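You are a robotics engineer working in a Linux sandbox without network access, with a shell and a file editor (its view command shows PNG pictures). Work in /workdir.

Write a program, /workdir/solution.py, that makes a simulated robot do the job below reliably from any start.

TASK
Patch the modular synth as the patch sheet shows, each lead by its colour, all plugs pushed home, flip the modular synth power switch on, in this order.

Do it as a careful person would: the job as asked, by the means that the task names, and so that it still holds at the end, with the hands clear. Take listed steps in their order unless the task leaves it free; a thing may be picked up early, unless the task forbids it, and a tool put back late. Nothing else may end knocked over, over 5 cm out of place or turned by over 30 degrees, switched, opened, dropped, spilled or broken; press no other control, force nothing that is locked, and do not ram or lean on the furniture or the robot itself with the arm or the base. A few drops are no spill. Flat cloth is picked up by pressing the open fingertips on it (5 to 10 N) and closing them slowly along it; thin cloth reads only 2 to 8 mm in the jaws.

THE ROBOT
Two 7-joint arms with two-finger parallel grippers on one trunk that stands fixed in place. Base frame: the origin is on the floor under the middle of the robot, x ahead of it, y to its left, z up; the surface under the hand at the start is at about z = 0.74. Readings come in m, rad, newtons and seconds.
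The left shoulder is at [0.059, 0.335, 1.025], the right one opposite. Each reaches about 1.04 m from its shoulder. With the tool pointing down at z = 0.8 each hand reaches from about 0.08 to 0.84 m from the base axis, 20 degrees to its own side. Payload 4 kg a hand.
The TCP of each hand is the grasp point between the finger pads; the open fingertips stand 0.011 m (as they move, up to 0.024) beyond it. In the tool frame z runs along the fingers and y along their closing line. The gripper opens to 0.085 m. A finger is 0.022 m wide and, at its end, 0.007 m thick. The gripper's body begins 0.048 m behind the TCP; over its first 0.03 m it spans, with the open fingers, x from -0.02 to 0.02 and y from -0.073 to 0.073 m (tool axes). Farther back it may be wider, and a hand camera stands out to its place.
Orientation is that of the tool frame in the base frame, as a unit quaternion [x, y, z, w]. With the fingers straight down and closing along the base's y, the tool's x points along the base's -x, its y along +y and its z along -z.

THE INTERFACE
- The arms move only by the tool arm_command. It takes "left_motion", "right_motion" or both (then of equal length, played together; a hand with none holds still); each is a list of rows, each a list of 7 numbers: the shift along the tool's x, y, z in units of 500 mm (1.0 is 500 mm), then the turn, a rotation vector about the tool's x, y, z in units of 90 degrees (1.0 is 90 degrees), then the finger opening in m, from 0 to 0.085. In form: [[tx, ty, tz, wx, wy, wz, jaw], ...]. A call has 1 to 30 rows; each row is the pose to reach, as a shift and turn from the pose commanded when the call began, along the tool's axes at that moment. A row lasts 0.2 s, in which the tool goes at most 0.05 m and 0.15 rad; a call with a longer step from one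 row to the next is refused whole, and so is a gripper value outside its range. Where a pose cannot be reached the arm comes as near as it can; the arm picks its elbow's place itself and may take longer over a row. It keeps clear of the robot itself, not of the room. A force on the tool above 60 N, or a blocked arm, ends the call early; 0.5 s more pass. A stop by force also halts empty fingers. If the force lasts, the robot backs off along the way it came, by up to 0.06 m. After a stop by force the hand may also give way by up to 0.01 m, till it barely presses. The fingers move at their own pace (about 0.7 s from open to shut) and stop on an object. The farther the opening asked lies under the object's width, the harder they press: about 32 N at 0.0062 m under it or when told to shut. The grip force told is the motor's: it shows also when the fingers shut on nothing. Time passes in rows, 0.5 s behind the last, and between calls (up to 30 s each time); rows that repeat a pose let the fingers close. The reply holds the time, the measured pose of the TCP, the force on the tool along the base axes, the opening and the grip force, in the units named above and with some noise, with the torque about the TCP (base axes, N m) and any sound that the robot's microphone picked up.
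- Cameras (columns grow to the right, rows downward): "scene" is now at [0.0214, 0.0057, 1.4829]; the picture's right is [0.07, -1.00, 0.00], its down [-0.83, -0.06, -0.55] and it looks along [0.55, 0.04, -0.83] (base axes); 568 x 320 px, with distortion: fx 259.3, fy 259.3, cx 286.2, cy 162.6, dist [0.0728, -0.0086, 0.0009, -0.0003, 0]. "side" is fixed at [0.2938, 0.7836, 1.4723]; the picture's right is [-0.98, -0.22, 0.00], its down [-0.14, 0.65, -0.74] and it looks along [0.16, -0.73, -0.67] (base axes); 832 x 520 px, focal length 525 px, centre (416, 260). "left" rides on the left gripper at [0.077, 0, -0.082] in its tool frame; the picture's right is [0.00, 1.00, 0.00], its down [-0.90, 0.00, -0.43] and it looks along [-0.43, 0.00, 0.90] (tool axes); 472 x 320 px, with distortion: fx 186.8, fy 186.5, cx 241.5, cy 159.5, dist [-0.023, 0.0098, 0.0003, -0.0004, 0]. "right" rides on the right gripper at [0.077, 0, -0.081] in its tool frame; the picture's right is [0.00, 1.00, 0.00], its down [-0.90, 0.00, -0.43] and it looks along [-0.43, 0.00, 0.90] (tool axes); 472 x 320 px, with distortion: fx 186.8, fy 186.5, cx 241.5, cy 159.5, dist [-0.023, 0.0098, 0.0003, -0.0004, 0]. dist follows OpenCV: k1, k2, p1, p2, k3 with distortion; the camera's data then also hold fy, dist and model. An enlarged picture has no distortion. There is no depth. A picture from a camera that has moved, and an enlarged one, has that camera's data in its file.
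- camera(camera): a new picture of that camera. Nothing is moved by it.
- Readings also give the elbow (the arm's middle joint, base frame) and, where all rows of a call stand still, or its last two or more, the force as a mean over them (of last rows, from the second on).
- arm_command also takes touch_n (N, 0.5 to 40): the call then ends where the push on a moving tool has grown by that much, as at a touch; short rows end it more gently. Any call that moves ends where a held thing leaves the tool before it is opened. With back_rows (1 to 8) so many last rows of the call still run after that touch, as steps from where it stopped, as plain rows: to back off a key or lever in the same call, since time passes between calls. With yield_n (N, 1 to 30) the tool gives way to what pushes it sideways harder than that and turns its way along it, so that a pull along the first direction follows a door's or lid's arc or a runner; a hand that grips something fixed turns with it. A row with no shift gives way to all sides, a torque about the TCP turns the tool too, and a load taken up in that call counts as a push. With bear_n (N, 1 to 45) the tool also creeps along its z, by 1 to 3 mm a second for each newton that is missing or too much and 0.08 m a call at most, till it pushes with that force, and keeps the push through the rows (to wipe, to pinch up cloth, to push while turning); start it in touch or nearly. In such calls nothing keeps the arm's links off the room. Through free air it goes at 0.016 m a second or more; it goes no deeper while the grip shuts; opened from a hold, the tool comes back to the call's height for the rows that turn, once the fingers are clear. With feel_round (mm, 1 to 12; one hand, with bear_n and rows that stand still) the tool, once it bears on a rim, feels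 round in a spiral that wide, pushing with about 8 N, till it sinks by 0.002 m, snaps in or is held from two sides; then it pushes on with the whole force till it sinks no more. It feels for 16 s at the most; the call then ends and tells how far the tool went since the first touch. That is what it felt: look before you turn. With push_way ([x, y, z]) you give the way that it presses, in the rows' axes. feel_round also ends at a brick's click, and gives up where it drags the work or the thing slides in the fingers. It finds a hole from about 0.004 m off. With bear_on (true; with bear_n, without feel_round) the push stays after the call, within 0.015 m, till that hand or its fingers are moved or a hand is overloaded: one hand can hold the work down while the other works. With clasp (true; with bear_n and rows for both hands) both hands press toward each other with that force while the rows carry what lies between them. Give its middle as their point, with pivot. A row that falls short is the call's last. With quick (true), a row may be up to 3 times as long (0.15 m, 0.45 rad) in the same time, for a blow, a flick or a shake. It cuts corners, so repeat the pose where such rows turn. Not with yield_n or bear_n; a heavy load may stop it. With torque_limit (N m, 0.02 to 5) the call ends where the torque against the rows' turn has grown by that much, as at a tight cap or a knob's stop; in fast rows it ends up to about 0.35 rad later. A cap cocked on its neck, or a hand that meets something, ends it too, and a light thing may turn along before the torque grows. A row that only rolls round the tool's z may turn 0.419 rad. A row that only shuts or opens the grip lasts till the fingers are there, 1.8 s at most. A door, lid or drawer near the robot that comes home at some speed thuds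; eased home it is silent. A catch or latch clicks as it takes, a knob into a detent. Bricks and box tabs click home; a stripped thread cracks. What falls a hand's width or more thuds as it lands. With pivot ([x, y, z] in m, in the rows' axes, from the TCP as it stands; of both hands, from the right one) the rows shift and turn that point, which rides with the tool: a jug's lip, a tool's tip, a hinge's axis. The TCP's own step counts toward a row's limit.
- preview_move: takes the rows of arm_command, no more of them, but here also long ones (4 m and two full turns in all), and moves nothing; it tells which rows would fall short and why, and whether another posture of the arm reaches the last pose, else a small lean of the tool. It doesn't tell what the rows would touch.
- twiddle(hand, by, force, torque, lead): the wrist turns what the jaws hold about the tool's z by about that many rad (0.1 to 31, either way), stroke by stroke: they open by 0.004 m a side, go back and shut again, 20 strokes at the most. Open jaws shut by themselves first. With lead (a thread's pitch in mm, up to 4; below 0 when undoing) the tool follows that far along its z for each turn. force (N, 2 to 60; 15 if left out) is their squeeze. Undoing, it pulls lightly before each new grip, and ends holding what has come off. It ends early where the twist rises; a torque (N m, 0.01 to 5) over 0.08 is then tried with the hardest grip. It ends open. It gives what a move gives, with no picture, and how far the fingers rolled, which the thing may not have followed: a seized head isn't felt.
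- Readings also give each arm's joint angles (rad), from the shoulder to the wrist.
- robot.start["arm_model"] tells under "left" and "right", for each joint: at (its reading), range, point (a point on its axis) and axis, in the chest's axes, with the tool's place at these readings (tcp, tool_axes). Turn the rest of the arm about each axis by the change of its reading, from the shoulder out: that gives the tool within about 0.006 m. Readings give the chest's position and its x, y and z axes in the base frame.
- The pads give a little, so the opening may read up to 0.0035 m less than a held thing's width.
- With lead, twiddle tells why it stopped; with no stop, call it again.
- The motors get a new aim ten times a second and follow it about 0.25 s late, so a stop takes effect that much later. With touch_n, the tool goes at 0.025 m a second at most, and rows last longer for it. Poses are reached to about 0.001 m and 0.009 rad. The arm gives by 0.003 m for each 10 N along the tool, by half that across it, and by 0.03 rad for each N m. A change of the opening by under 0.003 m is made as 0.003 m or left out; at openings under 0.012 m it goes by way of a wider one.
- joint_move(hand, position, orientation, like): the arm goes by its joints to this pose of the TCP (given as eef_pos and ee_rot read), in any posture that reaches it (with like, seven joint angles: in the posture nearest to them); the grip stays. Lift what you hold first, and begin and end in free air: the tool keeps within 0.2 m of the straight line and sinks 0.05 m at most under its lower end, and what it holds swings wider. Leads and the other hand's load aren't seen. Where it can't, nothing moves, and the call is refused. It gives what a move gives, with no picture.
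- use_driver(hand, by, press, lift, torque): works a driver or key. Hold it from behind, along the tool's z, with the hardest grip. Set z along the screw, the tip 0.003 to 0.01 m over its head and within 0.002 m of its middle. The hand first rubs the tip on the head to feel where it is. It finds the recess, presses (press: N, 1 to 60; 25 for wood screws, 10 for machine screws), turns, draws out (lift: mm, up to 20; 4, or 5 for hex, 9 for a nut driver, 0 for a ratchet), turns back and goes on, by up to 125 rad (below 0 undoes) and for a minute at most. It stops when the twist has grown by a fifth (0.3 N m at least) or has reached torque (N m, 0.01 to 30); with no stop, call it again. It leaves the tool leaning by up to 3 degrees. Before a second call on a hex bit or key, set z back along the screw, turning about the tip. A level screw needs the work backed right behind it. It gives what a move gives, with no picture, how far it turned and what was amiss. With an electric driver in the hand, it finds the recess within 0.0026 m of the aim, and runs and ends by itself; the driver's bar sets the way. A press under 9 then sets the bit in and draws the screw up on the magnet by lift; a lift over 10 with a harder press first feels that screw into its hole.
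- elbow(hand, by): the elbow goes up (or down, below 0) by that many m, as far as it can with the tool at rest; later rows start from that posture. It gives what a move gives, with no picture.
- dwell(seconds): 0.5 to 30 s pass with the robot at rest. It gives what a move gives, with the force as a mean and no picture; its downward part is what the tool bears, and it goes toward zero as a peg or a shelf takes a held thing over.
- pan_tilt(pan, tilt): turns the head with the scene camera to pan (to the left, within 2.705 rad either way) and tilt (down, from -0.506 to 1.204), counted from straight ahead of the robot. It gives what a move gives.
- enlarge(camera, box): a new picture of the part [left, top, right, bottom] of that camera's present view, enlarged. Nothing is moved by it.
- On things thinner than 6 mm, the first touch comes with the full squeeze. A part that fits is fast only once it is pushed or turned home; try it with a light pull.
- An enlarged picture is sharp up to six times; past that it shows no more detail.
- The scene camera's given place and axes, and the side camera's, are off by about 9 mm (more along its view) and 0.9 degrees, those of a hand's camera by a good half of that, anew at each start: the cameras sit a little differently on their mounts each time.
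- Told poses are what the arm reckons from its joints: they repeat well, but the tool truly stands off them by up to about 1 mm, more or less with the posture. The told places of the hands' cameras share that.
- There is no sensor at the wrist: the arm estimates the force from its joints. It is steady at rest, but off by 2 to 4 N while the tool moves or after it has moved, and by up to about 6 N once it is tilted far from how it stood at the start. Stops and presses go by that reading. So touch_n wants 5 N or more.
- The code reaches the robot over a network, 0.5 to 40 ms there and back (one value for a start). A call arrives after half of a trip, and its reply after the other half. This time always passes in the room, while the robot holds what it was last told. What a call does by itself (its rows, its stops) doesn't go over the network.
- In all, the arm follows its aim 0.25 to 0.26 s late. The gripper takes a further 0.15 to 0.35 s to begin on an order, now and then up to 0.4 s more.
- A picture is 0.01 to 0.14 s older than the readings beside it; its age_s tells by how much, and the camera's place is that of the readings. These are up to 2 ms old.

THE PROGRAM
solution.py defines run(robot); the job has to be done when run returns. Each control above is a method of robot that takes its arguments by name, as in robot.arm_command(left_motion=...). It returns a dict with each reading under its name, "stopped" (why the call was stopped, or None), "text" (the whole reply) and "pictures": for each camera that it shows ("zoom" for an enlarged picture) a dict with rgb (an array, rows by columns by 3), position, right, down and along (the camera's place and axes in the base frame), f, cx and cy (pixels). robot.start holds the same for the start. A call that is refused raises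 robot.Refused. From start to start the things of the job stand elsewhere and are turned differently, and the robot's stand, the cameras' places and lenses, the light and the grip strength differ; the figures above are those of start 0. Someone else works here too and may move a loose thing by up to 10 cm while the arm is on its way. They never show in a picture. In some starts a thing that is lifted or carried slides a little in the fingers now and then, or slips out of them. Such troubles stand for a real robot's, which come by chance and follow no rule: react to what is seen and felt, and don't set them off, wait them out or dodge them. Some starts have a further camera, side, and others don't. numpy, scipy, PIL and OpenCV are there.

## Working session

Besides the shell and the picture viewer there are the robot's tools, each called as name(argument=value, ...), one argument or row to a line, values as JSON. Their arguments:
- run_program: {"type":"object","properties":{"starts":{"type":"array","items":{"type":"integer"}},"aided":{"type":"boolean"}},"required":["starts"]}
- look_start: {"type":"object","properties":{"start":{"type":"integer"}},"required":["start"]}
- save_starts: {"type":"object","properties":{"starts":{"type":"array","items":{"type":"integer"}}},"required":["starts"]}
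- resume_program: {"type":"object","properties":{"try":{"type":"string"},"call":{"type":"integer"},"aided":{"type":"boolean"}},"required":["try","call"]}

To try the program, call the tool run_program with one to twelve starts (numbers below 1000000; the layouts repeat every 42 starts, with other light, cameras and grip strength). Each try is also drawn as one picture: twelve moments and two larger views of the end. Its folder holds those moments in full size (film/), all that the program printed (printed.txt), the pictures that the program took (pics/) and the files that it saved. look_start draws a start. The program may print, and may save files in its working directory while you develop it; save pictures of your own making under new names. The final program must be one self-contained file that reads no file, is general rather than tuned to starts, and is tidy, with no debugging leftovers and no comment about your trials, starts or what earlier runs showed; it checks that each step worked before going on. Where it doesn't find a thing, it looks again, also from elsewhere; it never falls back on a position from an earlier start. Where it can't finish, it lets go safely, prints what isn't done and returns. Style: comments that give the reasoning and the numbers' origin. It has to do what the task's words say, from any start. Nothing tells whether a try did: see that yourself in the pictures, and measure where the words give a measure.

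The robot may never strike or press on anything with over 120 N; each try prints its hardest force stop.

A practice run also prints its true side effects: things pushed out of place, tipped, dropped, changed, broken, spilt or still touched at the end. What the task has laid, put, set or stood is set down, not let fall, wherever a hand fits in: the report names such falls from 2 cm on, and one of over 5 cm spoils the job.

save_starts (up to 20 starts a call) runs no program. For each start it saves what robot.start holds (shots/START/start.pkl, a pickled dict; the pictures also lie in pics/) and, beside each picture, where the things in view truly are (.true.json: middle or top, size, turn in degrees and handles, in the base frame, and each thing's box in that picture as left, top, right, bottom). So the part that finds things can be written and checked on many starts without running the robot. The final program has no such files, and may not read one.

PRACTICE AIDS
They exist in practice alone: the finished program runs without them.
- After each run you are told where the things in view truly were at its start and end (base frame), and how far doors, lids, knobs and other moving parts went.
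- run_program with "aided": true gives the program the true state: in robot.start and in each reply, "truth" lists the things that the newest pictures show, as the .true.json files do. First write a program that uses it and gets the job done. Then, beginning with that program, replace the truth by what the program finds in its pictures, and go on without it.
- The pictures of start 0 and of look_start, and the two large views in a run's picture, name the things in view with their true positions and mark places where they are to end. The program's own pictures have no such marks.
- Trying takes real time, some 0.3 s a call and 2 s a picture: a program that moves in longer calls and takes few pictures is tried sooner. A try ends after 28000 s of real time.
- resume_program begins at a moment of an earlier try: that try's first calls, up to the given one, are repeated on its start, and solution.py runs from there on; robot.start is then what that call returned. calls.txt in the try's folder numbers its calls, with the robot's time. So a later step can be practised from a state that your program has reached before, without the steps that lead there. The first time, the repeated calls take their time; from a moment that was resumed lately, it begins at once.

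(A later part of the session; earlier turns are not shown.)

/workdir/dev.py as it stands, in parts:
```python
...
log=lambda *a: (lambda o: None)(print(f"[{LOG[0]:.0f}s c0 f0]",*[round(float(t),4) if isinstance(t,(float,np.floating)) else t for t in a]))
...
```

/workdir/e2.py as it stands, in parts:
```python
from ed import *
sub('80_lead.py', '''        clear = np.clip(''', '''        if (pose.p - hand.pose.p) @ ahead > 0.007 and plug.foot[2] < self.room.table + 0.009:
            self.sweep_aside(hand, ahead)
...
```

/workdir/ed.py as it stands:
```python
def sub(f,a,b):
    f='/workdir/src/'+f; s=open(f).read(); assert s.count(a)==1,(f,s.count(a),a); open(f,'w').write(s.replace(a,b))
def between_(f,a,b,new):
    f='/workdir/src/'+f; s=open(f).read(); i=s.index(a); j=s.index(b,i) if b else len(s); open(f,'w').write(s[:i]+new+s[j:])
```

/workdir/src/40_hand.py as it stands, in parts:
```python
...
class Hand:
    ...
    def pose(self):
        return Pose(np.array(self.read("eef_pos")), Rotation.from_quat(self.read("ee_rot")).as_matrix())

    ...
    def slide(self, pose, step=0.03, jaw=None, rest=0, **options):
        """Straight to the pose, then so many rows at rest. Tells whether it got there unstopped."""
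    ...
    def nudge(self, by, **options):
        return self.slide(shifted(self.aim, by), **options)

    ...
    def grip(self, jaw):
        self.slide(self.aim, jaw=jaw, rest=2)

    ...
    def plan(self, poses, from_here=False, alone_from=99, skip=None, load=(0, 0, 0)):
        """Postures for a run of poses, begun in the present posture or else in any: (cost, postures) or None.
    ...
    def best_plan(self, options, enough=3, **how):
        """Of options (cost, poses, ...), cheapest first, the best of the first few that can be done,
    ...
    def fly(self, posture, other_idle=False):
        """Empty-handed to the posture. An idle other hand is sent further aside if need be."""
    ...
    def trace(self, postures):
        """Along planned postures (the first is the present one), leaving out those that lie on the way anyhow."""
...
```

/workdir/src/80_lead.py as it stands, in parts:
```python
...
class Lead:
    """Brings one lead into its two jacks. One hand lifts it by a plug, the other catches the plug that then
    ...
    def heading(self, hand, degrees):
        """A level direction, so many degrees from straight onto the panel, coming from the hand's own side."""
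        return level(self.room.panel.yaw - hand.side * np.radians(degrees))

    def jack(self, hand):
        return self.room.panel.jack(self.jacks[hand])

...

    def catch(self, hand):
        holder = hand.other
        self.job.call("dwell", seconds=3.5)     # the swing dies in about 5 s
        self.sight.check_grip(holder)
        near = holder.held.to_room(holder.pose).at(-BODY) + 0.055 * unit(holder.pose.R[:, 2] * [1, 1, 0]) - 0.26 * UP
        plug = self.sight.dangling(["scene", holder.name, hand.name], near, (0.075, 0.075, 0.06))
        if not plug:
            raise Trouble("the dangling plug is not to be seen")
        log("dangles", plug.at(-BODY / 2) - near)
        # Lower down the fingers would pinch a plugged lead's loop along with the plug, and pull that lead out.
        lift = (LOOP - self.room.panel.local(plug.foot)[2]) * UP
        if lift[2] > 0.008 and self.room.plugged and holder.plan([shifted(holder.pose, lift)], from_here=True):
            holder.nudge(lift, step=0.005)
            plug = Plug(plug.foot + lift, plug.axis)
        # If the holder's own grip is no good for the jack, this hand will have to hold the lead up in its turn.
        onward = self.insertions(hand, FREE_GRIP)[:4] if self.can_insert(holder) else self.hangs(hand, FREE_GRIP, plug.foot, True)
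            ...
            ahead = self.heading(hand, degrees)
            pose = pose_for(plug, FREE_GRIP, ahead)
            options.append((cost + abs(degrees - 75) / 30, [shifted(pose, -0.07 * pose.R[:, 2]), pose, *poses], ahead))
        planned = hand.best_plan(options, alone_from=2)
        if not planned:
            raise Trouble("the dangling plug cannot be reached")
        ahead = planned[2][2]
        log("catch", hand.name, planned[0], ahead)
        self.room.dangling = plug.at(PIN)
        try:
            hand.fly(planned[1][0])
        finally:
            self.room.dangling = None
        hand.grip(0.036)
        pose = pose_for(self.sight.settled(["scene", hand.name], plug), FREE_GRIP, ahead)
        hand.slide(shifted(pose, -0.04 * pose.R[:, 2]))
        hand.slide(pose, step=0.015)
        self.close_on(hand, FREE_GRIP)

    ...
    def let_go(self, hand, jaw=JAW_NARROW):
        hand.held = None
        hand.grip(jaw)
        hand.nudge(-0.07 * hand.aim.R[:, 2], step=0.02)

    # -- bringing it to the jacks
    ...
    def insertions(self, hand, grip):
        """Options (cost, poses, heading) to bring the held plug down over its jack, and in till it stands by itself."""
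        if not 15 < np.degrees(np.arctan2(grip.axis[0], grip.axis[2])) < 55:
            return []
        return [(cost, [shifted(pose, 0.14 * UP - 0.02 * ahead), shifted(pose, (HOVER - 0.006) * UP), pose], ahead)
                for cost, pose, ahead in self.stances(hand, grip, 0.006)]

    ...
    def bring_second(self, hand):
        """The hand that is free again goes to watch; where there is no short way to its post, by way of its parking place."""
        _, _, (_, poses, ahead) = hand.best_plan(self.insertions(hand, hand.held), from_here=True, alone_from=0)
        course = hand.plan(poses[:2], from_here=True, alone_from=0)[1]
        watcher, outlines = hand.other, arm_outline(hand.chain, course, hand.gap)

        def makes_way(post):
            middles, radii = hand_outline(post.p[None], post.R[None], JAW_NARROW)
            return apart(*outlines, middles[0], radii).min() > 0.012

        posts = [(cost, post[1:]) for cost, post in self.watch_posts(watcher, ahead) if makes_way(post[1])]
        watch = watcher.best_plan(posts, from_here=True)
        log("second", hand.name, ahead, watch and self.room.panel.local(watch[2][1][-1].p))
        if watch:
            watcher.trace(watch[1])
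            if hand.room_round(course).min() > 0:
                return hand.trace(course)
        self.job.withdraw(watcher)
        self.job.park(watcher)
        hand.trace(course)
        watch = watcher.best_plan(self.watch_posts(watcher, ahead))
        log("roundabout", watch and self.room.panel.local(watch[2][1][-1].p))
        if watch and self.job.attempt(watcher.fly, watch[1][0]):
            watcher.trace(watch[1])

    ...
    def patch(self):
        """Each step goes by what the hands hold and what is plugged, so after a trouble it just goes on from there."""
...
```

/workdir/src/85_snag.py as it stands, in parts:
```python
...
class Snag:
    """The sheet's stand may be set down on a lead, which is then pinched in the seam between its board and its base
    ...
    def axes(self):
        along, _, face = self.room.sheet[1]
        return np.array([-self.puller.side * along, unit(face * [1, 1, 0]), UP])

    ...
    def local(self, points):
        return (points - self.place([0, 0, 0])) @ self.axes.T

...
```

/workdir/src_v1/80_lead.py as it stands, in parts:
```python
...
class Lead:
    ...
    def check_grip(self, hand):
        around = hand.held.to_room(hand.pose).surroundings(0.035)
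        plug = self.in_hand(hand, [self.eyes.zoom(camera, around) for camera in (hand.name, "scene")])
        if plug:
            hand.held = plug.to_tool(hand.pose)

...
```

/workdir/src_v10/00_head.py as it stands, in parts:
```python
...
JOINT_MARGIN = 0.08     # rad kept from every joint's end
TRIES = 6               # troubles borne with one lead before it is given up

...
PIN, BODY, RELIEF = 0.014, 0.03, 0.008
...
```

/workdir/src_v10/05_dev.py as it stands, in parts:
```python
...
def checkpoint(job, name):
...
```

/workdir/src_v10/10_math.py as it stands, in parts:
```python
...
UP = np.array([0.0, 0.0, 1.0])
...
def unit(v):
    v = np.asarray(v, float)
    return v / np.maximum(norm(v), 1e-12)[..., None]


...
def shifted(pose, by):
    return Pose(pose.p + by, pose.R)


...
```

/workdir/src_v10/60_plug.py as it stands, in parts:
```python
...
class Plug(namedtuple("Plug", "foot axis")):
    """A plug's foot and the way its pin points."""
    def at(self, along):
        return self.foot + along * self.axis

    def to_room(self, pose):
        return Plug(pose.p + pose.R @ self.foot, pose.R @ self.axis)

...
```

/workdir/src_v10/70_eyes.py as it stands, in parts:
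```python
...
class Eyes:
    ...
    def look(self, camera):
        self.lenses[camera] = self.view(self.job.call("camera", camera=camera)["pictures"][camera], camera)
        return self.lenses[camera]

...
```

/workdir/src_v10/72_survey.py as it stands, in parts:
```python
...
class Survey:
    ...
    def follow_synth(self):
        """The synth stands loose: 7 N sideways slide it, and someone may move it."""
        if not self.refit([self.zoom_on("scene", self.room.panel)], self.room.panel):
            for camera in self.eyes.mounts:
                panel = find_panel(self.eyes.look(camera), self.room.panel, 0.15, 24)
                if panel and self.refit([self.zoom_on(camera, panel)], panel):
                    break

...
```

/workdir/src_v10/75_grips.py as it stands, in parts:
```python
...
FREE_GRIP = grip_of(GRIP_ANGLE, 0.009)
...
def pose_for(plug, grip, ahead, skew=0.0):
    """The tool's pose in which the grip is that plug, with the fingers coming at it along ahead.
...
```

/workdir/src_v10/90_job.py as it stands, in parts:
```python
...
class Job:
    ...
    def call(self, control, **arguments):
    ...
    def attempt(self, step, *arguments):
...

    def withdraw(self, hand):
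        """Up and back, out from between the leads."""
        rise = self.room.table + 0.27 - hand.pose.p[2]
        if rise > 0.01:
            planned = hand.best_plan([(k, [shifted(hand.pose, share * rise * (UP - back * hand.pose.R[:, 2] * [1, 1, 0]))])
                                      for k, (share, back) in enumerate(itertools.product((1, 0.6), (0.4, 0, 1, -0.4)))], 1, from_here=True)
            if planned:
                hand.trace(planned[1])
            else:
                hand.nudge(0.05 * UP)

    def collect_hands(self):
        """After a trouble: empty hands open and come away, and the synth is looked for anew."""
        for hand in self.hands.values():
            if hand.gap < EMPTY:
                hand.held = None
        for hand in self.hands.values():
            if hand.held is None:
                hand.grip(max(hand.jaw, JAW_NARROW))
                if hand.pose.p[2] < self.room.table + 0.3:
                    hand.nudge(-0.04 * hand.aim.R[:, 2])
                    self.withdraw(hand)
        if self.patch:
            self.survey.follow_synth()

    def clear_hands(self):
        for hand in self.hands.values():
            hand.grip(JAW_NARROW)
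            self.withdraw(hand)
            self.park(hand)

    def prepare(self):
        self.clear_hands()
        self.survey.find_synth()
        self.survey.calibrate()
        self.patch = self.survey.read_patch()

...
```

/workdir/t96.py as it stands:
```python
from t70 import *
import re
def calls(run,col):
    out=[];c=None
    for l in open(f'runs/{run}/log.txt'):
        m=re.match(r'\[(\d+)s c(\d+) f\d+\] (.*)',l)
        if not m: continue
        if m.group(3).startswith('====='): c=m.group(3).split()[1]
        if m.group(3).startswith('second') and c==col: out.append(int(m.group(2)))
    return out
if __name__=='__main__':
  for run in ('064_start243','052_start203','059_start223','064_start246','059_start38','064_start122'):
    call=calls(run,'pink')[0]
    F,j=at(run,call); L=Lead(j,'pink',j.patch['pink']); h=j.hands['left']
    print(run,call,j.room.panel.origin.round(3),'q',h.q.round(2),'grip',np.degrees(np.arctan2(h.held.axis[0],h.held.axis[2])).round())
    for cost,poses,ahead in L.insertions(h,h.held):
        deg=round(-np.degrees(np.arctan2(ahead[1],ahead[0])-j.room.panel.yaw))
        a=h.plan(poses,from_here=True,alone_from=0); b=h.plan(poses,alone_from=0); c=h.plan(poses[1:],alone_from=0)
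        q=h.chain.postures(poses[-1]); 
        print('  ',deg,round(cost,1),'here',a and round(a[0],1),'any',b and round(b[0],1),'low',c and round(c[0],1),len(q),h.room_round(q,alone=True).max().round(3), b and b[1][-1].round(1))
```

```bash
cd /workdir && export OMP_NUM_THREADS=1; python3 - <<'E'
from ed import *
sub('80_lead.py','''        holder = hand.other
        self.job.call("dwell", seconds=3.5)     # the swing dies in about 5 s
        self.sight.check_grip(holder)
        near = holder.held.to_room(holder.pose).at(-BODY) + 0.055 * unit(holder.pose.R[:, 2] * [1, 1, 0]) - 0.26 * UP
''','''        holder = hand.other
        near = holder.held.to_room(holder.pose).at(-BODY) + 0.055 * unit(holder.pose.R[:, 2] * [1, 1, 0]) - 0.26 * UP
        if self.job.troubles:       # from its parking place the hand's camera takes in the whole lead
            self.job.attempt(self.past_lead, near - 0.04 * UP, self.job.park, hand)
        self.job.call("dwell", seconds=3.5)     # the swing dies in about 5 s
        self.sight.check_grip(holder)
''')
sub('80_lead.py','''        self.room.dangling = plug.at(PIN)
        try:
            hand.fly(planned[1][0])
        finally:
            self.room.dangling = None
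''','''        self.past_lead(plug.at(PIN), hand.fly, planned[1][0])
''')
sub('80_lead.py','''    def catch(self, hand):
''','''    def past_lead(self, tip, move, *arguments):
        """Make the move clear of the lead that hangs down to that tip."""
        self.room.dangling = tip
        try:
            move(*arguments)
        finally:
            self.room.dangling = None

    def catch(self, hand):
''')
sub('80_lead.py','''        hand.held = None
        hand.grip(jaw)
        hand.nudge(-0.07 * hand.aim.R[:, 2], step=0.02)
''','''        """A cable that the other hand draws aside stays between the fingers for 100 mm of their way back."""
        hand.held = None
        hand.grip(jaw)
        hand.nudge(-(0.07 if hand.other.held is None else 0.11) * hand.aim.R[:, 2], step=0.02)
''')
sub('80_lead.py','''        _, _, (_, poses, ahead) = hand.best_plan(self.insertions(hand, hand.held), from_here=True, alone_from=0)
        course = hand.plan(poses[:2], from_here=True, alone_from=0)[1]
''','''        options, slant = self.insertions(hand, hand.held), self.heading(hand, 45)
        # Near its shoulder an arm can turn the tool to the front only further out; from the side it would lie along the loops.
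        options += [(cost + 0.5 + 10 * far, [pose_for(Plug(self.jack(hand) + 0.15 * UP + far * slant, -UP), hand.held, slant)] + poses, ahead)
                    for far in (0.03, 0.07) for cost, poses, ahead in options if ahead @ self.heading(hand, 90) < 0.6]
        _, _, (_, poses, ahead) = hand.best_plan(options, from_here=True, alone_from=0)
        course = hand.plan(poses[:-1], from_here=True, alone_from=0)[1]
''')
sub('80_lead.py','''        log("second", hand.name, ahead, watch and self.room.panel.local(watch[2][1][-1].p))''','''        log("second", hand.name, ahead, watch and self.room.panel.local(watch[2][1][-1].p), len(poses))''')
between_('90_job.py','''    def withdraw(self, hand):''','''    def collect_hands(self):''','''    def rise(self, hand):
        """Up and back; among the leads gently, as the synth is light enough to be lifted by a loop. Tells whether nothing held it."""
        height = self.room.table + 0.27 - hand.pose.p[2]
        if height < 0.01:
            return True
        ways = [share * height * (UP - back * hand.pose.R[:, 2] * [1, 1, 0]) for share in (1, 0.6) for back in (0.4, 0, 1, -0.4)]
        planned = hand.best_plan([(k, [shifted(hand.pose, way)], way) for k, way in enumerate(ways)], 1, from_here=True)
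        if planned and not self.room.plugged:
            hand.trace(planned[1])
            return True
        hand.nudge(planned[2][2] if planned else 0.05 * UP, touch_n=7)
        return not self.reading["stopped"]

    def withdraw(self, hand):
        """Out from between the leads. If a loop has got behind a knuckle, down again and first sideways out of it."""
        start = hand.aim
        across, back = unit(start.R[:, 1] * [1, 1, 0]), -start.R[:, 2] * [1, 1, 0]
        for aside in (-0.05 * np.sign(across[0]) * across, 0.08 * back, 0.04 * np.sign(across[0]) * across):
            if self.rise(hand):
                return
            log("HOOKED", hand.name, hand.pose.p - start.p, hand.force)
            self.eyes.look(hand.other.name), self.eyes.look("scene")  #DEV
            hand.slide(start, step=0.015)
            if hand.plan([shifted(start, aside)], from_here=True):
                hand.nudge(aside, touch_n=7)
        self.rise(hand)

''')
sub('00_head.py','TRIES = 6 ','TRIES = 8 ')
E
./build.sh; cat > t97.py <<'E'
from t96 import *
import dev,time
for run in ('064_start243','052_start203','059_start223','064_start246','059_start38','064_start122','064_start250'):
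  for col in ('purple','red','pink','orange','yellow'):
    try: call=calls(run,col)[0]
    except: continue
    F,j=at(run,call); L=Lead(j,col,j.patch[col]); h=[h for h in j.hands.values() if h.held is not None]
    if len(h)!=1: continue
    out=[]; dev.log=lambda *a: out.append(a)
    t=time.time(); n0=0
    try: L.bring_second(h[0])
    except Trouble as e: out.append((str(e),))
    s=[o for o in out if o[0]=='second'][0]
    print(run[4:],col,round(-h[0].side*np.degrees(np.arctan2(s[2][1],s[2][0])-j.room.panel.yaw)),s[3] is not None and s[3].round(3),s[4],[o for o in out if o[0]!='second'],round(time.time()-t,1))
E
python3 t97.py
```

```text
start243 purple 0 [ 0.158 -0.105  0.09 ] 4 [] 0.4
start243 red -15 [ 0.1   -0.105  0.09 ] 4 [] 0.4
start243 pink 0 [ 0.246 -0.105  0.09 ] 4 [] 0.4
start243 orange 60 [ 0.158 -0.105  0.09 ] 3 [] 0.4
start243 yellow 0 [-0.218 -0.105  0.09 ] 3 [] 0.3
start203 purple -15 [ 0.158 -0.105  0.09 ] 4 [] 0.4
start203 red -30 [ 0.13  -0.105  0.09 ] 4 [] 0.4
start203 pink 0 [ 0.216 -0.105  0.09 ] 4 [] 0.4
start203 orange 75 [ 0.158 -0.105  0.09 ] 3 [] 0.3
start203 yellow 0 [-0.218 -0.105  0.09 ] 3 [] 0.3
start223 purple -15 False 4 [('roundabout', array([ 0.218, -0.105,  0.125]))] 0.4
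start223 red 75 [ 0.1   -0.105  0.09 ] 3 [] 0.3
start223 pink 75 [ 0.216 -0.105  0.125] 3 [] 0.5
start223 orange 15 [ 0.218 -0.105  0.125] 4 [] 0.5
start223 yellow 0 [-0.158 -0.105  0.09 ] 3 [] 0.3
start246 purple 0 [ 0.158 -0.105  0.09 ] 4 [] 0.3
start246 red -15 False 4 [('roundabout', array([ 0.13 , -0.105,  0.09 ]))] 2.2
   short right [-0.      0.      0.      0.0016  0.0031 -0.0035] [ 2.1077 -0.6135  1.733   2.4706  0.8193  0.0217 -3.0543]
start246 pink -30 False 4 [('roundabout', array([ 0.276, -0.105,  0.09 ]))] 0.7
start246 orange 0 [ 0.188 -0.105  0.09 ] 4 [] 0.3
start246 yellow 0 [-0.218 -0.105  0.09 ] 3 [] 0.3
start38 purple 0 [ 0.158 -0.105  0.09 ] 4 [] 0.4
start38 red 75 [ 0.1   -0.135  0.09 ] 3 [] 0.3
start38 pink 0 [ 0.246 -0.105  0.09 ] 4 [] 0.3
start38 orange 0 [ 0.158 -0.105  0.09 ] 3 [] 0.3
start38 yellow 0 [-0.218 -0.105  0.09 ] 3 [] 0.3
start122 purple 60 [ 0.158 -0.105  0.09 ] 3 [] 0.3
start122 red 75 [ 0.1   -0.135  0.09 ] 3 [] 0.3
start122 pink 15 [ 0.246 -0.105  0.09 ] 3 [] 0.3
start122 orange 0 [ 0.158 -0.105  0.09 ] 4 [] 0.4
start122 yellow 0 [-0.218 -0.105  0.09 ] 3 [] 0.3
start250 purple 30 [ 0.218 -0.105  0.09 ] 3 [] 0.3
start250 red 75 [ 0.1   -0.105  0.09 ] 3 [] 0.3
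start250 pink 15 [ 0.246 -0.105  0.09 ] 3 [] 0.3
start250 orange 0 [ 0.218 -0.105  0.09 ] 3 [] 0.3
start250 yellow 0 [-0.218 -0.105  0.09 ] 3 [] 0.3
```

```bash
cd /workdir && export OMP_NUM_THREADS=1; python3 - <<'E'
from ed import *
sub('80_lead.py','(cost + 0.5 + 10 * far, [','(cost + 1.7 + 10 * far, [')
E
./build.sh; python3 t97.py | cut -c1-100 | grep -v yellow; cat t13.py | head -40; sed -n 1,60p fake.py
```

```text
start243 purple 60 [ 0.158 -0.105  0.09 ] 3 [] 0.3
start243 red 75 [ 0.1   -0.105  0.09 ] 3 [] 0.3
start243 pink 0 [ 0.246 -0.105  0.09 ] 4 [] 0.4
start243 orange 60 [ 0.158 -0.105  0.09 ] 3 [] 0.4
start203 purple -15 [ 0.158 -0.105  0.09 ] 4 [] 0.4
start203 red 75 [ 0.1   -0.105  0.09 ] 3 [] 0.3
start203 pink 0 [ 0.216 -0.105  0.09 ] 4 [] 0.4
start203 orange 75 [ 0.158 -0.105  0.09 ] 3 [] 0.3
start223 purple -15 False 4 [('roundabout', array([ 0.218, -0.105,  0.125]))] 0.4
start223 red 75 [ 0.1   -0.105  0.09 ] 3 [] 0.3
start223 pink 75 [ 0.216 -0.105  0.125] 3 [] 0.5
start223 orange 75 [ 0.158 -0.105  0.125] 3 [] 0.4
start246 purple 0 [ 0.158 -0.105  0.09 ] 4 [] 0.3
start246 red -15 False 4 [('roundabout', array([ 0.13 , -0.105,  0.09 ]))] 2.2
   short right [-0.      0.      0.      0.0016  0.0031 -0.0035] [ 2.1077 -0.6135  1.733   2.4706  0
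start246 pink -30 False 4 [('roundabout', array([ 0.276, -0.105,  0.09 ]))] 0.7
start246 orange 0 [ 0.188 -0.105  0.09 ] 4 [] 0.3
start38 purple 60 [ 0.158 -0.105  0.09 ] 3 [] 0.3
start38 red 75 [ 0.1   -0.135  0.09 ] 3 [] 0.3
start38 pink 60 [ 0.216 -0.135  0.09 ] 3 [] 0.3
start38 orange 0 [ 0.158 -0.105  0.09 ] 3 [] 0.3
start122 purple 60 [ 0.158 -0.105  0.09 ] 3 [] 0.3
start122 red 75 [ 0.1   -0.135  0.09 ] 3 [] 0.3
start122 pink 15 [ 0.246 -0.105  0.09 ] 3 [] 0.3
start122 orange 75 [ 0.158 -0.135  0.09 ] 3 [] 0.3
start250 purple 30 [ 0.218 -0.105  0.09 ] 3 [] 0.3
start250 red 75 [ 0.1   -0.105  0.09 ] 3 [] 0.3
start250 pink 15 [ 0.246 -0.105  0.09 ] 3 [] 0.3
start250 orange 0 [ 0.218 -0.105  0.09 ] 3 [] 0.3
from fake import *
import io,contextlib,dev
PATCH=dict(green=[(1,0),(3,0)],blue=[(1,1),(2,0)],purple=[(3,1),(4,0)],red=[(2,2),(4,1)],pink=[(4,2),(5,0)],orange=[(3,2),(5,1)],yellow=[(0,2),(1,2)])
def layout(n):
    F=Fake(n); j=Job(F); v=j.eyes.lenses['scene']; P=j.room.panel=find_panel(v); j.room.sheet=find_sheet(v,j.room); j.plugs={}
    T={}
    for f in glob.glob(f'shots/{n}/pics/*.true.json'):
        for t in json.load(open(f))['things']:
            if t['name'].endswith(' plug'): T.setdefault(t['name'].split()[0],set()).add(tuple(t['centre']))
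    for c in PATCH:
        pts=np.array(sorted(T.get(c,[])))
        if len(pts)!=2: pts=P.place({'pink':[[-.38,.19,0],[-.03,.16,0]],'orange':[[.02,.17,0],[.37,.15,0]],'purple':[[-.38,.15,0],[-.03,.19,0]],'yellow':[[-.44,-.15,0],[-.1,-.15,0]],'green':[[-.42,-.11,0],[-.08,-.12,0]]}.get(c,[[0,-.13,0],[.35,-.13,0]]))
        pts[:,2]=j.room.table+PLUG_RADIUS; a=unit(pts[0]-pts[1]); j.plugs[c]=[Plug(pts[0]+.008*a,a),Plug(pts[1]-.008*a,-a)]
    return F,j
def _fl(s):
    for h in s.job.hands.values(): s.job.park(h)
    return [(0,p) for p in s.job.plugs[s.colour]]
Sight.find_loose=_fl
Survey.follow_synth=lambda s:None
Snag.emerging=lambda s,c:[]
Sight.look_again=lambda s,h,p:p
Sight.dangling=lambda s,cameras,near,half:Plug(near-.015*UP,-UP)
Sight.settled=lambda s,c,p:p
Sight.check_grip=lambda s,h:None
class L(Lead):
    def insert(s,hand):
        hand.nudge(-.026*UP); s.room.plugged[s.jacks[hand]]=s.colour; s.job.home.add(s.jacks[hand]); s.let_go(hand)
Eyes.zoom=lambda *a:None
dev.checkpoint=lambda *a:None
for n in map(int,sys.argv[2:]):
    F,j=layout(n); t0=time.time(); out=io.StringIO(); res=[]
    with contextlib.redirect_stdout(out):
        for h in j.hands.values(): j.park(h)
        for c in patching_order(PATCH):
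            print('=====',c)
            L(j,c,PATCH[c]).patch()
            if not j.home.issuperset(PATCH[c]):
                res.append(f'{c}: {j.last_trouble}')
                for h in j.hands.values():
                    h.held=None; j.room.plugged.update({k:c for k in PATCH[c]})
from dev import *
class Fake:
    """kinematic stand-in"""
    class Refused(Exception): pass
    def __init__(s,n):
        s.start=pickle.load(open(f'/workdir/shots/{n}/start.pkl','rb')); s.r=dict(s.start); s.C=chains(n); s.t=0; s.n=0
    def set(s,h,q):
        p,R=(a[0] for a in s.C[h].forward(q[None])[:2]); s.t+=.5+3*abs(q-s.r[h+'_joint angles']).max(); s.n+=1
        s.r=dict(s.r); s.r.update({h+'_joint angles':q,h+'_eef_pos':p,h+'_ee_rot':Rotation.from_matrix(R).as_quat(),'time_s':s.t,'stopped':None,'text':''}); return s.r
    def joint_move(s,hand,position,orientation,like): return s.set(hand,np.array(like))
    def arm_command(s,left_motion=None,right_motion=None,**k):
        h='left' if left_motion else 'right'; rows=left_motion or right_motion; c=s.C[h]; q=np.array(s.r[h+'_joint angles'],float)
        p,R=(a[0] for a in c.forward(q[None])[:2]); short=False
        for row in rows:
            g=Pose(p+R@np.array(row[:3])*.5,R@rotation(np.array(row[3:6])*np.pi/2))
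            for _ in range(6):
                pp,rot,pts,ax=(a[0] for a in c.forward(q[None])); miss=np.r_[g.p-pp,turn_of(g.R@rot.T)]
                J=np.c_[np.cross(ax,pp-pts),ax]; q=np.clip(q+J@np.linalg.solve(J.T@J+1e-4*np.eye(6),miss),c.low,c.high)
        if norm(miss)>.003: print('   short',h,miss,q)
        s.set(h,q); s.r[h+'_finger_gap']=max(rows[-1][6],.0112); return s.r
    def dwell(s,seconds): return s.r
```

```bash
cd /workdir && export OMP_NUM_THREADS=1; python3 - <<'E'
from ed import *
sub('80_lead.py','if ahead @ self.heading(hand, 90) < 0.6]','if -0.1 < ahead @ self.heading(hand, 90) < 0.6]')
E
cat n1.py; cat > x23.py <<'E'

def work(self):
    self.prepare(); checkpoint(self, "prepared")
    snagged = Snag(self).colours
    if snagged:
        self.attempt(self.free_leads); self.powered = True; return
    for colour in ("purple", "red"):
        log("=====", colour); Lead(self, colour, self.patch[colour]).patch()
    self.clear_hands(); self.survey.follow_synth(); checkpoint(self, "two")
    L = Lead(self, "pink", self.patch["pink"]); h = self.hands["left"]
    for deg, dv in ((75, 0), (75, 0.004), (90, 0), (75, 0.008), (90, -0.004), (75, 0.002), (90, 0.002), (75, 0.006)):
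        ahead = L.heading(h, deg)
        pose = pose_for(Plug(L.jack(h) + dv * self.room.panel.axes[1], -UP), FREE_GRIP, ahead)
        poses = [shifted(pose, 0.14 * UP - 0.02 * ahead), shifted(pose, 0.03 * UP)]
        planned = h.plan(poses)
        log("TRY", deg, dv, bool(planned))
        if not planned: continue
        try:
            h.grip(0.012); h.fly(planned[1][0]); h.trace(planned[1]); h.slide(pose, step=0.01, touch_n=10)
            L.let_go(h); self.withdraw(h); log("OUT", h.force, self.room.panel.local(h.pose.p))
        except Trouble as t: log("TROUBLE", t)
        self.survey.follow_synth()
    self.powered = True
Job.work = work
E
./build.sh x23.py; python3 t13.py q 33 13 36 0 2>&1 | tail -8
```

```text
ONLY = []
_free, _unpatched = Snag.free, Job.unpatched
def free(self):
    try:
        _free(self)
    finally:
        if self.lead and not ONLY: ONLY.append(self.lead.colour)
Snag.free = free
Job.unpatched = lambda self: [c for c in _unpatched(self) if c in ONLY or not ONLY]
_switch = Job.switch_on
Job.switch_on = lambda self: None if ONLY else _switch(self)
33 [0.45 0.13] sim 506 calls 346 cpu 29 short 0 swap 2 round 2 nowatch 0 skew 0 pinned 0 tr {' the left hand has no clear way'} 
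13 [0.43 0.06] sim 524 calls 346 cpu 25 short 0 swap 2 round 2 nowatch 0 skew 0 pinned 0 tr  
36 [0.41 0.1 ] sim 484 calls 330 cpu 25 short 0 swap 1 round 0 nowatch 0 skew 0 pinned 0 tr  
0 [ 0.51 -0.05] sim 503 calls 334 cpu 20 short 0 swap 1 round 2 nowatch 0 skew 0 pinned 0 tr  
```

run_program(
  starts=[243,203,107,129],
)

```text
start 243: the program ran to its end; ended at 522 s after 376 calls; force stops 0; side effects: ms green a on the floor; ms green b on the floor; picture: runs/067_start243/film.png
truly, at the start (base frame, m): yellow patch lead middle [0.28, 0.311, 0.743]; yellow plug middle [0.276, 0.486, 0.746], turned -3.0 degrees; yellow plug middle [0.283, 0.138, 0.746], turned -3.0 degrees; blue patch lead middle [0.351, -0.212, 0.744]; blue plug middle [0.257, -0.068, 0.746], turned -64.0 degrees; blue plug middle [0.393, -0.377, 0.746], turned 3.0 degrees; green patch lead middle [0.342, 0.337, 0.743]; green plug middle [0.354, 0.511, 0.746], turned -8.0 degrees; green plug middle [0.33, 0.164, 0.746], turned -7.0 degrees; red patch lead middle [0.332, -0.067, 0.743]; red plug middle [0.318, 0.104, 0.746], turned 4.0 degrees; red plug middle [0.325, -0.24, 0.746], turned 0.0 degrees; purple patch lead middle [0.567, 0.309, 0.743]; purple plug middle [0.545, 0.481, 0.746], turned 4.0 degrees; purple plug middle [0.591, 0.136, 0.746], turned 3.0 degrees; orange patch lead middle [0.642, -0.124, 0.743]
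truly, at the end (base frame, m): yellow patch lead middle [0.278, 0.311, 0.743]; yellow plug middle [0.274, 0.485, 0.746], turned -1.0 degrees; yellow plug middle [0.283, 0.138, 0.746], turned 2.0 degrees; blue patch lead middle [0.371, -0.201, 0.745]; blue plug middle [0.326, -0.032, 0.746], turned -162.0 degrees; blue plug middle [0.397, -0.372, 0.746], turned 4.0 degrees; green patch lead middle [0.127, 0.532, 0.013]; green plug middle [-0.031, 0.459, 0.011], turned -57.0 degrees; green plug middle [0.294, 0.583, 0.011], turned 103.0 degrees; red patch lead middle [0.399, 0.108, 0.89]; red plug middle [0.373, 0.143, 0.813], turned -94.0 degrees; red plug middle [0.417, 0.031, 0.811], turned -115.0 degrees; purple patch lead middle [0.404, 0.022, 0.833]; purple plug middle [0.412, 0.089, 0.811], turned -90.0 degrees; purple plug middle [0.451, 0.033, 0.812], turned -68.0 degrees; orange patch lead middle [0.642, -0.124, 0.743]

start 203: the program ran to its end; ended at 472 s after 350 calls; force stops 0; side effects: none; picture: runs/067_start203/film.png
truly, at the start (base frame, m): yellow patch lead middle [0.284, 0.281, 0.743]; yellow plug middle [0.291, 0.455, 0.746], turned -7.0 degrees; yellow plug middle [0.276, 0.108, 0.746], turned -7.0 degrees; blue patch lead middle [0.28, -0.193, 0.743]; blue plug middle [0.274, -0.019, 0.746], turned -2.0 degrees; blue plug middle [0.286, -0.367, 0.746], turned -2.0 degrees; green patch lead middle [0.324, 0.293, 0.743]; green plug middle [0.325, 0.467, 0.746], turned -5.0 degrees; green plug middle [0.323, 0.119, 0.746], turned -4.0 degrees; red patch lead middle [0.33, -0.135, 0.743]; red plug middle [0.325, 0.039, 0.746], turned -3.0 degrees; red plug middle [0.334, -0.309, 0.746], turned -2.0 degrees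; purple patch lead middle [0.722, 0.251, 0.743]; purple plug middle [0.745, 0.424, 0.746], turned -11.0 degrees; purple plug middle [0.701, 0.078, 0.746], turned -11.0 degrees; orange patch lead middle [0.595, -0.166, 0.743]
truly, at the end (base frame, m): yellow patch lead middle [0.284, 0.281, 0.743]; yellow plug middle [0.291, 0.455, 0.746], turned -7.0 degrees; yellow plug middle [0.276, 0.108, 0.746], turned -7.0 degrees; blue patch lead middle [0.28, -0.193, 0.743]; blue plug middle [0.274, -0.019, 0.746], turned -2.0 degrees; blue plug middle [0.286, -0.367, 0.746], turned -2.0 degrees; green patch lead middle [0.324, 0.293, 0.743]; green plug middle [0.325, 0.467, 0.746], turned -5.0 degrees; green plug middle [0.323, 0.119, 0.746], turned -4.0 degrees; red patch lead middle [0.491, 0.096, 0.848]; red plug middle [0.465, 0.208, 0.808], turned -140.0 degrees; red plug middle [0.425, 0.02, 0.811], turned -121.0 degrees; purple patch lead middle [0.487, 0.061, 0.868]; purple plug middle [0.46, 0.02, 0.81], turned 142.0 degrees; purple plug middle [0.426, 0.078, 0.811], turned 19.0 degrees; orange patch lead middle [0.595, -0.166, 0.743]

start 107: the program ran to its end; ended at 455 s after 308 calls; force stops 0; side effects: none; picture: runs/067_start107/film.png
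truly, at the start (base frame, m): yellow patch lead middle [0.345, 0.188, 0.743]; yellow plug middle [0.353, 0.362, 0.746], turned -7.0 degrees; yellow plug middle [0.337, 0.014, 0.746], turned -7.0 degrees; blue patch lead middle [0.372, -0.314, 0.744]; blue plug middle [0.315, -0.151, 0.746], turned -78.0 degrees; blue plug middle [0.429, -0.478, 0.746], turned 14.0 degrees; green patch lead middle [0.389, 0.202, 0.743]; green plug middle [0.4, 0.376, 0.746], turned -8.0 degrees; green plug middle [0.378, 0.029, 0.746], turned -7.0 degrees; red patch lead middle [0.362, -0.242, 0.743]; red plug middle [0.36, -0.07, 0.746], turned 1.0 degrees; red plug middle [0.365, -0.414, 0.746], turned 4.0 degrees; purple patch lead middle [0.645, 0.165, 0.743]; purple plug middle [0.641, 0.339, 0.746], turned -2.0 degrees; purple plug middle [0.65, -0.009, 0.746], turned -3.0 degrees; orange patch lead middle [0.623, -0.303, 0.743]
truly, at the end (base frame, m): yellow patch lead middle [0.345, 0.188, 0.743]; yellow plug middle [0.353, 0.362, 0.746], turned -7.0 degrees; yellow plug middle [0.337, 0.014, 0.746], turned -7.0 degrees; blue patch lead middle [0.372, -0.314, 0.744]; blue plug middle [0.315, -0.151, 0.746], turned -78.0 degrees; blue plug middle [0.429, -0.478, 0.746], turned 14.0 degrees; green patch lead middle [0.389, 0.202, 0.743]; green plug middle [0.4, 0.376, 0.746], turned -8.0 degrees; green plug middle [0.378, 0.029, 0.746], turned -7.0 degrees; red patch lead middle [0.362, -0.242, 0.743]; red plug middle [0.36, -0.07, 0.746], turned 1.0 degrees; red plug middle [0.365, -0.414, 0.746], turned 4.0 degrees; purple patch lead middle [0.645, 0.165, 0.743]; purple plug middle [0.641, 0.339, 0.746], turned -2.0 degrees; purple plug middle [0.65, -0.009, 0.746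], turned -3.0 degrees; orange patch lead middle [0.623, -0.303, 0.743]

start 129: the program ran to its end; ended at 448 s after 320 calls; force stops 0; side effects: none; picture: runs/067_start129/film.png
truly, at the start (base frame, m): yellow patch lead middle [0.353, 0.203, 0.743]; yellow plug middle [0.353, 0.377, 0.746], turned -5.0 degrees; yellow plug middle [0.352, 0.029, 0.746], turned -5.0 degrees; blue patch lead middle [0.384, -0.346, 0.743]; blue plug middle [0.357, -0.174, 0.746], turned 5.0 degrees; blue plug middle [0.411, -0.518, 0.746], turned 5.0 degrees; green patch lead middle [0.398, 0.181, 0.743]; green plug middle [0.414, 0.354, 0.746], turned -10.0 degrees; green plug middle [0.381, 0.008, 0.746], turned -9.0 degrees; red patch lead middle [0.375, -0.2, 0.743]; red plug middle [0.331, -0.032, 0.746], turned 10.0 degrees; red plug middle [0.419, -0.368, 0.746], turned 11.0 degrees; purple patch lead middle [0.678, 0.194, 0.743]; purple plug middle [0.736, 0.358, 0.746], turned -23.0 degrees; purple plug middle [0.621, 0.03, 0.746], turned -24.0 degrees; orange patch lead middle [0.609, -0.261, 0.743]
truly, at the end (base frame, m): yellow patch lead middle [0.353, 0.203, 0.743]; yellow plug middle [0.353, 0.377, 0.746], turned -5.0 degrees; yellow plug middle [0.352, 0.029, 0.746], turned -5.0 degrees; blue patch lead middle [0.384, -0.346, 0.743]; blue plug middle [0.357, -0.174, 0.746], turned 5.0 degrees; blue plug middle [0.411, -0.518, 0.746], turned 5.0 degrees; green patch lead middle [0.398, 0.181, 0.743]; green plug middle [0.414, 0.354, 0.746], turned -10.0 degrees; green plug middle [0.381, 0.008, 0.746], turned -9.0 degrees; red patch lead middle [0.375, -0.2, 0.743]; red plug middle [0.331, -0.032, 0.746], turned 10.0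 degrees; red plug middle [0.419, -0.368, 0.746], turned 11.0 degrees; purple patch lead middle [0.678, 0.229, 0.743]; purple plug middle [0.72, 0.396, 0.746], turned -23.0 degrees; purple plug middle [0.668, 0.056, 0.746], turned 2.0 degrees; orange patch lead middle [0.609, -0.261, 0.743]
```

```bash
cd /workdir && for s in 243 203; do echo == $s; grep -E "TRY|HOOKED|OUT|synth|TROUBLE" runs/067_start$s/log.txt | cut -c1-200 | head -60; done
```

```text
== 243
[66s c41 f0] synth ['scene'] [-0.015  -0.0036  0.0028] -0.0002 1.0
[126s c94 f6] synth ['scene'] [-0.0011  0.001   0.003 ] -0.0 1.0
[138s c102 f6] synth ['left', 'right'] [-0.2653  0.3152 -0.2465] -0.0004 0.8629
[166s c119 f9] synth ['left', 'right'] [-0.8874 -0.5314  0.2886] 0.0021 0.7101
[200s c142 f12] synth ['scene'] [1.2037 0.188  0.001 ] -0.0017 0.9948
[249s c190 f18] synth ['scene'] [-0.0795  0.0246 -0.0006] 0.0 0.9062
[261s c198 f18] synth ['left', 'right'] [-0.5364  0.6287 -0.1414] -0.0 0.7197
[286s c219 f20] synth ['left', 'right'] [0.5415 0.4782 0.1967] -0.0004 0.7467
[310s c232 f24] TROUBLE the pin does not find the jack
[316s c236 f24] synth ['scene'] [-0.0309 -1.1222 -0.0033] 0.0005 0.6875
[324s c243 f24] synth ['left', 'right'] [-0.4606  0.9135  0.237 ] 0.0038 0.6986
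[375s c279 f26] synth ['scene'] [ 0.4309 -0.9602 -0.0166] -0.0037 0.974
[375s c279 f26] TRY 75 0 True
[390s c288 f26] HOOKED left [-0.0018  0.0001  0.001 ] [  0.5  -3.4 -10.2]
[392s c292 f26] HOOKED left [0.0009 0.     0.0006] [ -1.9  -3.6 -11.4]
[396s c297 f26] HOOKED left [-0.0051  0.0072 -0.0012] [-1.4 -6.8 -9.3]
[399s c302 f26] OUT [-1.  -5.  -9.9] [ 0.0545 -0.0663  0.0874]
[399s c303 f26] synth ['scene'] [-0.0342  0.0101 -0.006 ] -0.0001 0.5208
[399s c303 f26] TRY 75 0.004 True
[416s c312 f26] OUT [-0.2 -2.3 -5. ] [ 0.031  -0.0768  0.2082]
[416s c313 f26] synth ['scene'] [-6.2426 -2.6278  0.0002] 0.0176 0.125
[416s c315 f26] synth ['scene'] [-23.68    17.4789  -0.0268] 0.0215 0.8802
[416s c315 f26] TRY 90 0 True
[432s c322 f26] OUT [-1.4 -2.5 -3.8] [ 0.0249 -0.0581  0.2087]
[432s c323 f26] synth ['scene'] [ 0.048  -0.0239 -0.0287] 0.0001 0.8802
[432s c323 f26] TRY 75 0.008 True
[450s c331 f26] OUT [ 2.1 -1.5 -5.1] [ 0.0282 -0.0735  0.2079]
[450s c332 f26] synth ['scene'] [ 0.0268 -0.0065 -0.025 ] -0.0001 0.7917
[450s c332 f26] TRY 90 -0.004 True
[465s c339 f26] OUT [-0.9 -1.3 -5.7] [ 0.0252 -0.0624  0.2078]
[465s c340 f26] synth ['scene'] [-0.0226  0.0421 -0.0249] 0.0001 0.875
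[465s c340 f26] TRY 75 0.002 True
[483s c348 f26] OUT [ 0.5 -1.6 -4.9] [ 0.0282 -0.0797  0.2085]
[483s c349 f26] synth ['scene'] [ 0.0231  0.0056 -0.0198] -0.0001 0.776
[483s c349 f26] TRY 90 0.002 True
[498s c356 f26] OUT [ 1.7 -0.4 -4.3] [ 0.0255 -0.0567  0.2081]
[498s c357 f26] synth ['scene'] [ 0.0267 -0.0235 -0.0227] 0.0001 0.875
[498s c357 f26] TRY 75 0.006 True
[516s c365 f26] OUT [-0.4 -1.9 -4.8] [ 0.0281 -0.0754  0.2079]
[516s c366 f26] synth ['scene'] [ 0.0163 -0.001  -0.0196] -0.0002 0.7812
== 203
[66s c43 f0] synth ['scene'] [ 0.052   0.0098 -0.0017] -0.0 1.0
[154s c120 f11] synth ['scene'] [-0.0083  0.0008 -0.0013] 0.0 0.9844
[166s c128 f11] synth ['left', 'right'] [0.2281 0.0619 0.2142] 0.0005 0.8742
[189s c147 f13] synth ['left', 'right'] [-0.2301 -0.3409 -0.0186] -0.001 0.8061
[222s c167 f15] synth ['scene'] [-0.0962  0.2983 -0.0125] 0.0006 0.9948
[275s c219 f22] synth ['scene'] [ 0.0232 -0.0422 -0.0081] -0.0 0.8438
[288s c227 f22] synth ['left', 'right'] [-0.1306  0.1059  0.0298] 0.0006 0.802
[310s c246 f24] synth ['left', 'right'] [-0.1953 -0.2887 -0.112 ] 0.001 0.7966
[343s c266 f26] synth ['scene'] [0.3156 0.288  0.0013] -0.0015 0.9896
[343s c266 f26] TRY 75 0 True
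[356s c273 f26] HOOKED left [-0.0017 -0.0008  0.0003] [-3.2 -1.6 -6.1]
[357s c277 f26] HOOKED left [-0.0027 -0.0004  0.0007] [-3.  -1.8 -6.1]
[359s c281 f26] HOOKED left [-0.0032 -0.0006  0.0012] [-2.7 -1.8 -5.2]
[363s c286 f26] OUT [-4.2 -2.6 -6.9] [ 0.0562 -0.0635  0.0869]
[363s c287 f26] synth ['scene'] [-0.0129  0.0102 -0.0035] -0.0 0.4531
[363s c287 f26] TRY 75 0.004 True
[378s c294 f26] OUT [-2.1  0.9  1. ] [ 0.0281 -0.0783  0.2078]
[378s c295 f26] synth ['scene'] [ 0.2709 -0.0779 -0.0032] -0.0008 0.3594
[378s c295 f26] TRY 90 0 True
[393s c302 f26] OUT [-1.3 -0.8 -0.7] [ 0.0256 -0.058   0.2071]
[393s c303 f26] synth ['scene'] [-0.1341  0.0038 -0.0023] 0.0008 0.901
[393s c303 f26] TRY 75 0.008 True
[407s c310 f26] OUT [-1.8  1.1 -1.2] [ 0.028  -0.0737  0.208 ]
[407s c311 f26] synth ['scene'] [ 0.0703  0.0304 -0.0017] -0.0005 0.4896
[407s c311 f26] TRY 90 -0.004 True
[422s c318 f26] OUT [ 0.  -0.8 -0.7] [ 0.0249 -0.0621  0.2079]
[422s c319 f26] synth ['scene'] [-0.0456 -0.061  -0.0017] 0.0005 0.8906
[422s c319 f26] TRY 75 0.002 True
[437s c326 f26] OUT [-1.2  1.3 -0.1] [ 0.0283 -0.0797  0.2084]
[437s c327 f26] synth ['scene'] [ 0.0751  0.0251 -0.0027] -0.0007 0.474
[437s c327 f26] TRY 90 0.002 True
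[452s c334 f26] OUT [-2.   1.2 -0.9] [ 0.0247 -0.0566  0.2081]
[452s c335 f26] synth ['scene'] [-0.0914 -0.0056 -0.003 ] 0.0008 0.901
[452s c335 f26] TRY 75 0.006 True
[467s c342 f26] OUT [-0.9  0.8 -1.8] [ 0.0286 -0.0752  0.2081]
[467s c343 f26] synth ['scene'] [ 0.1021  0.0085 -0.0023] -0.0008 0.3802
```

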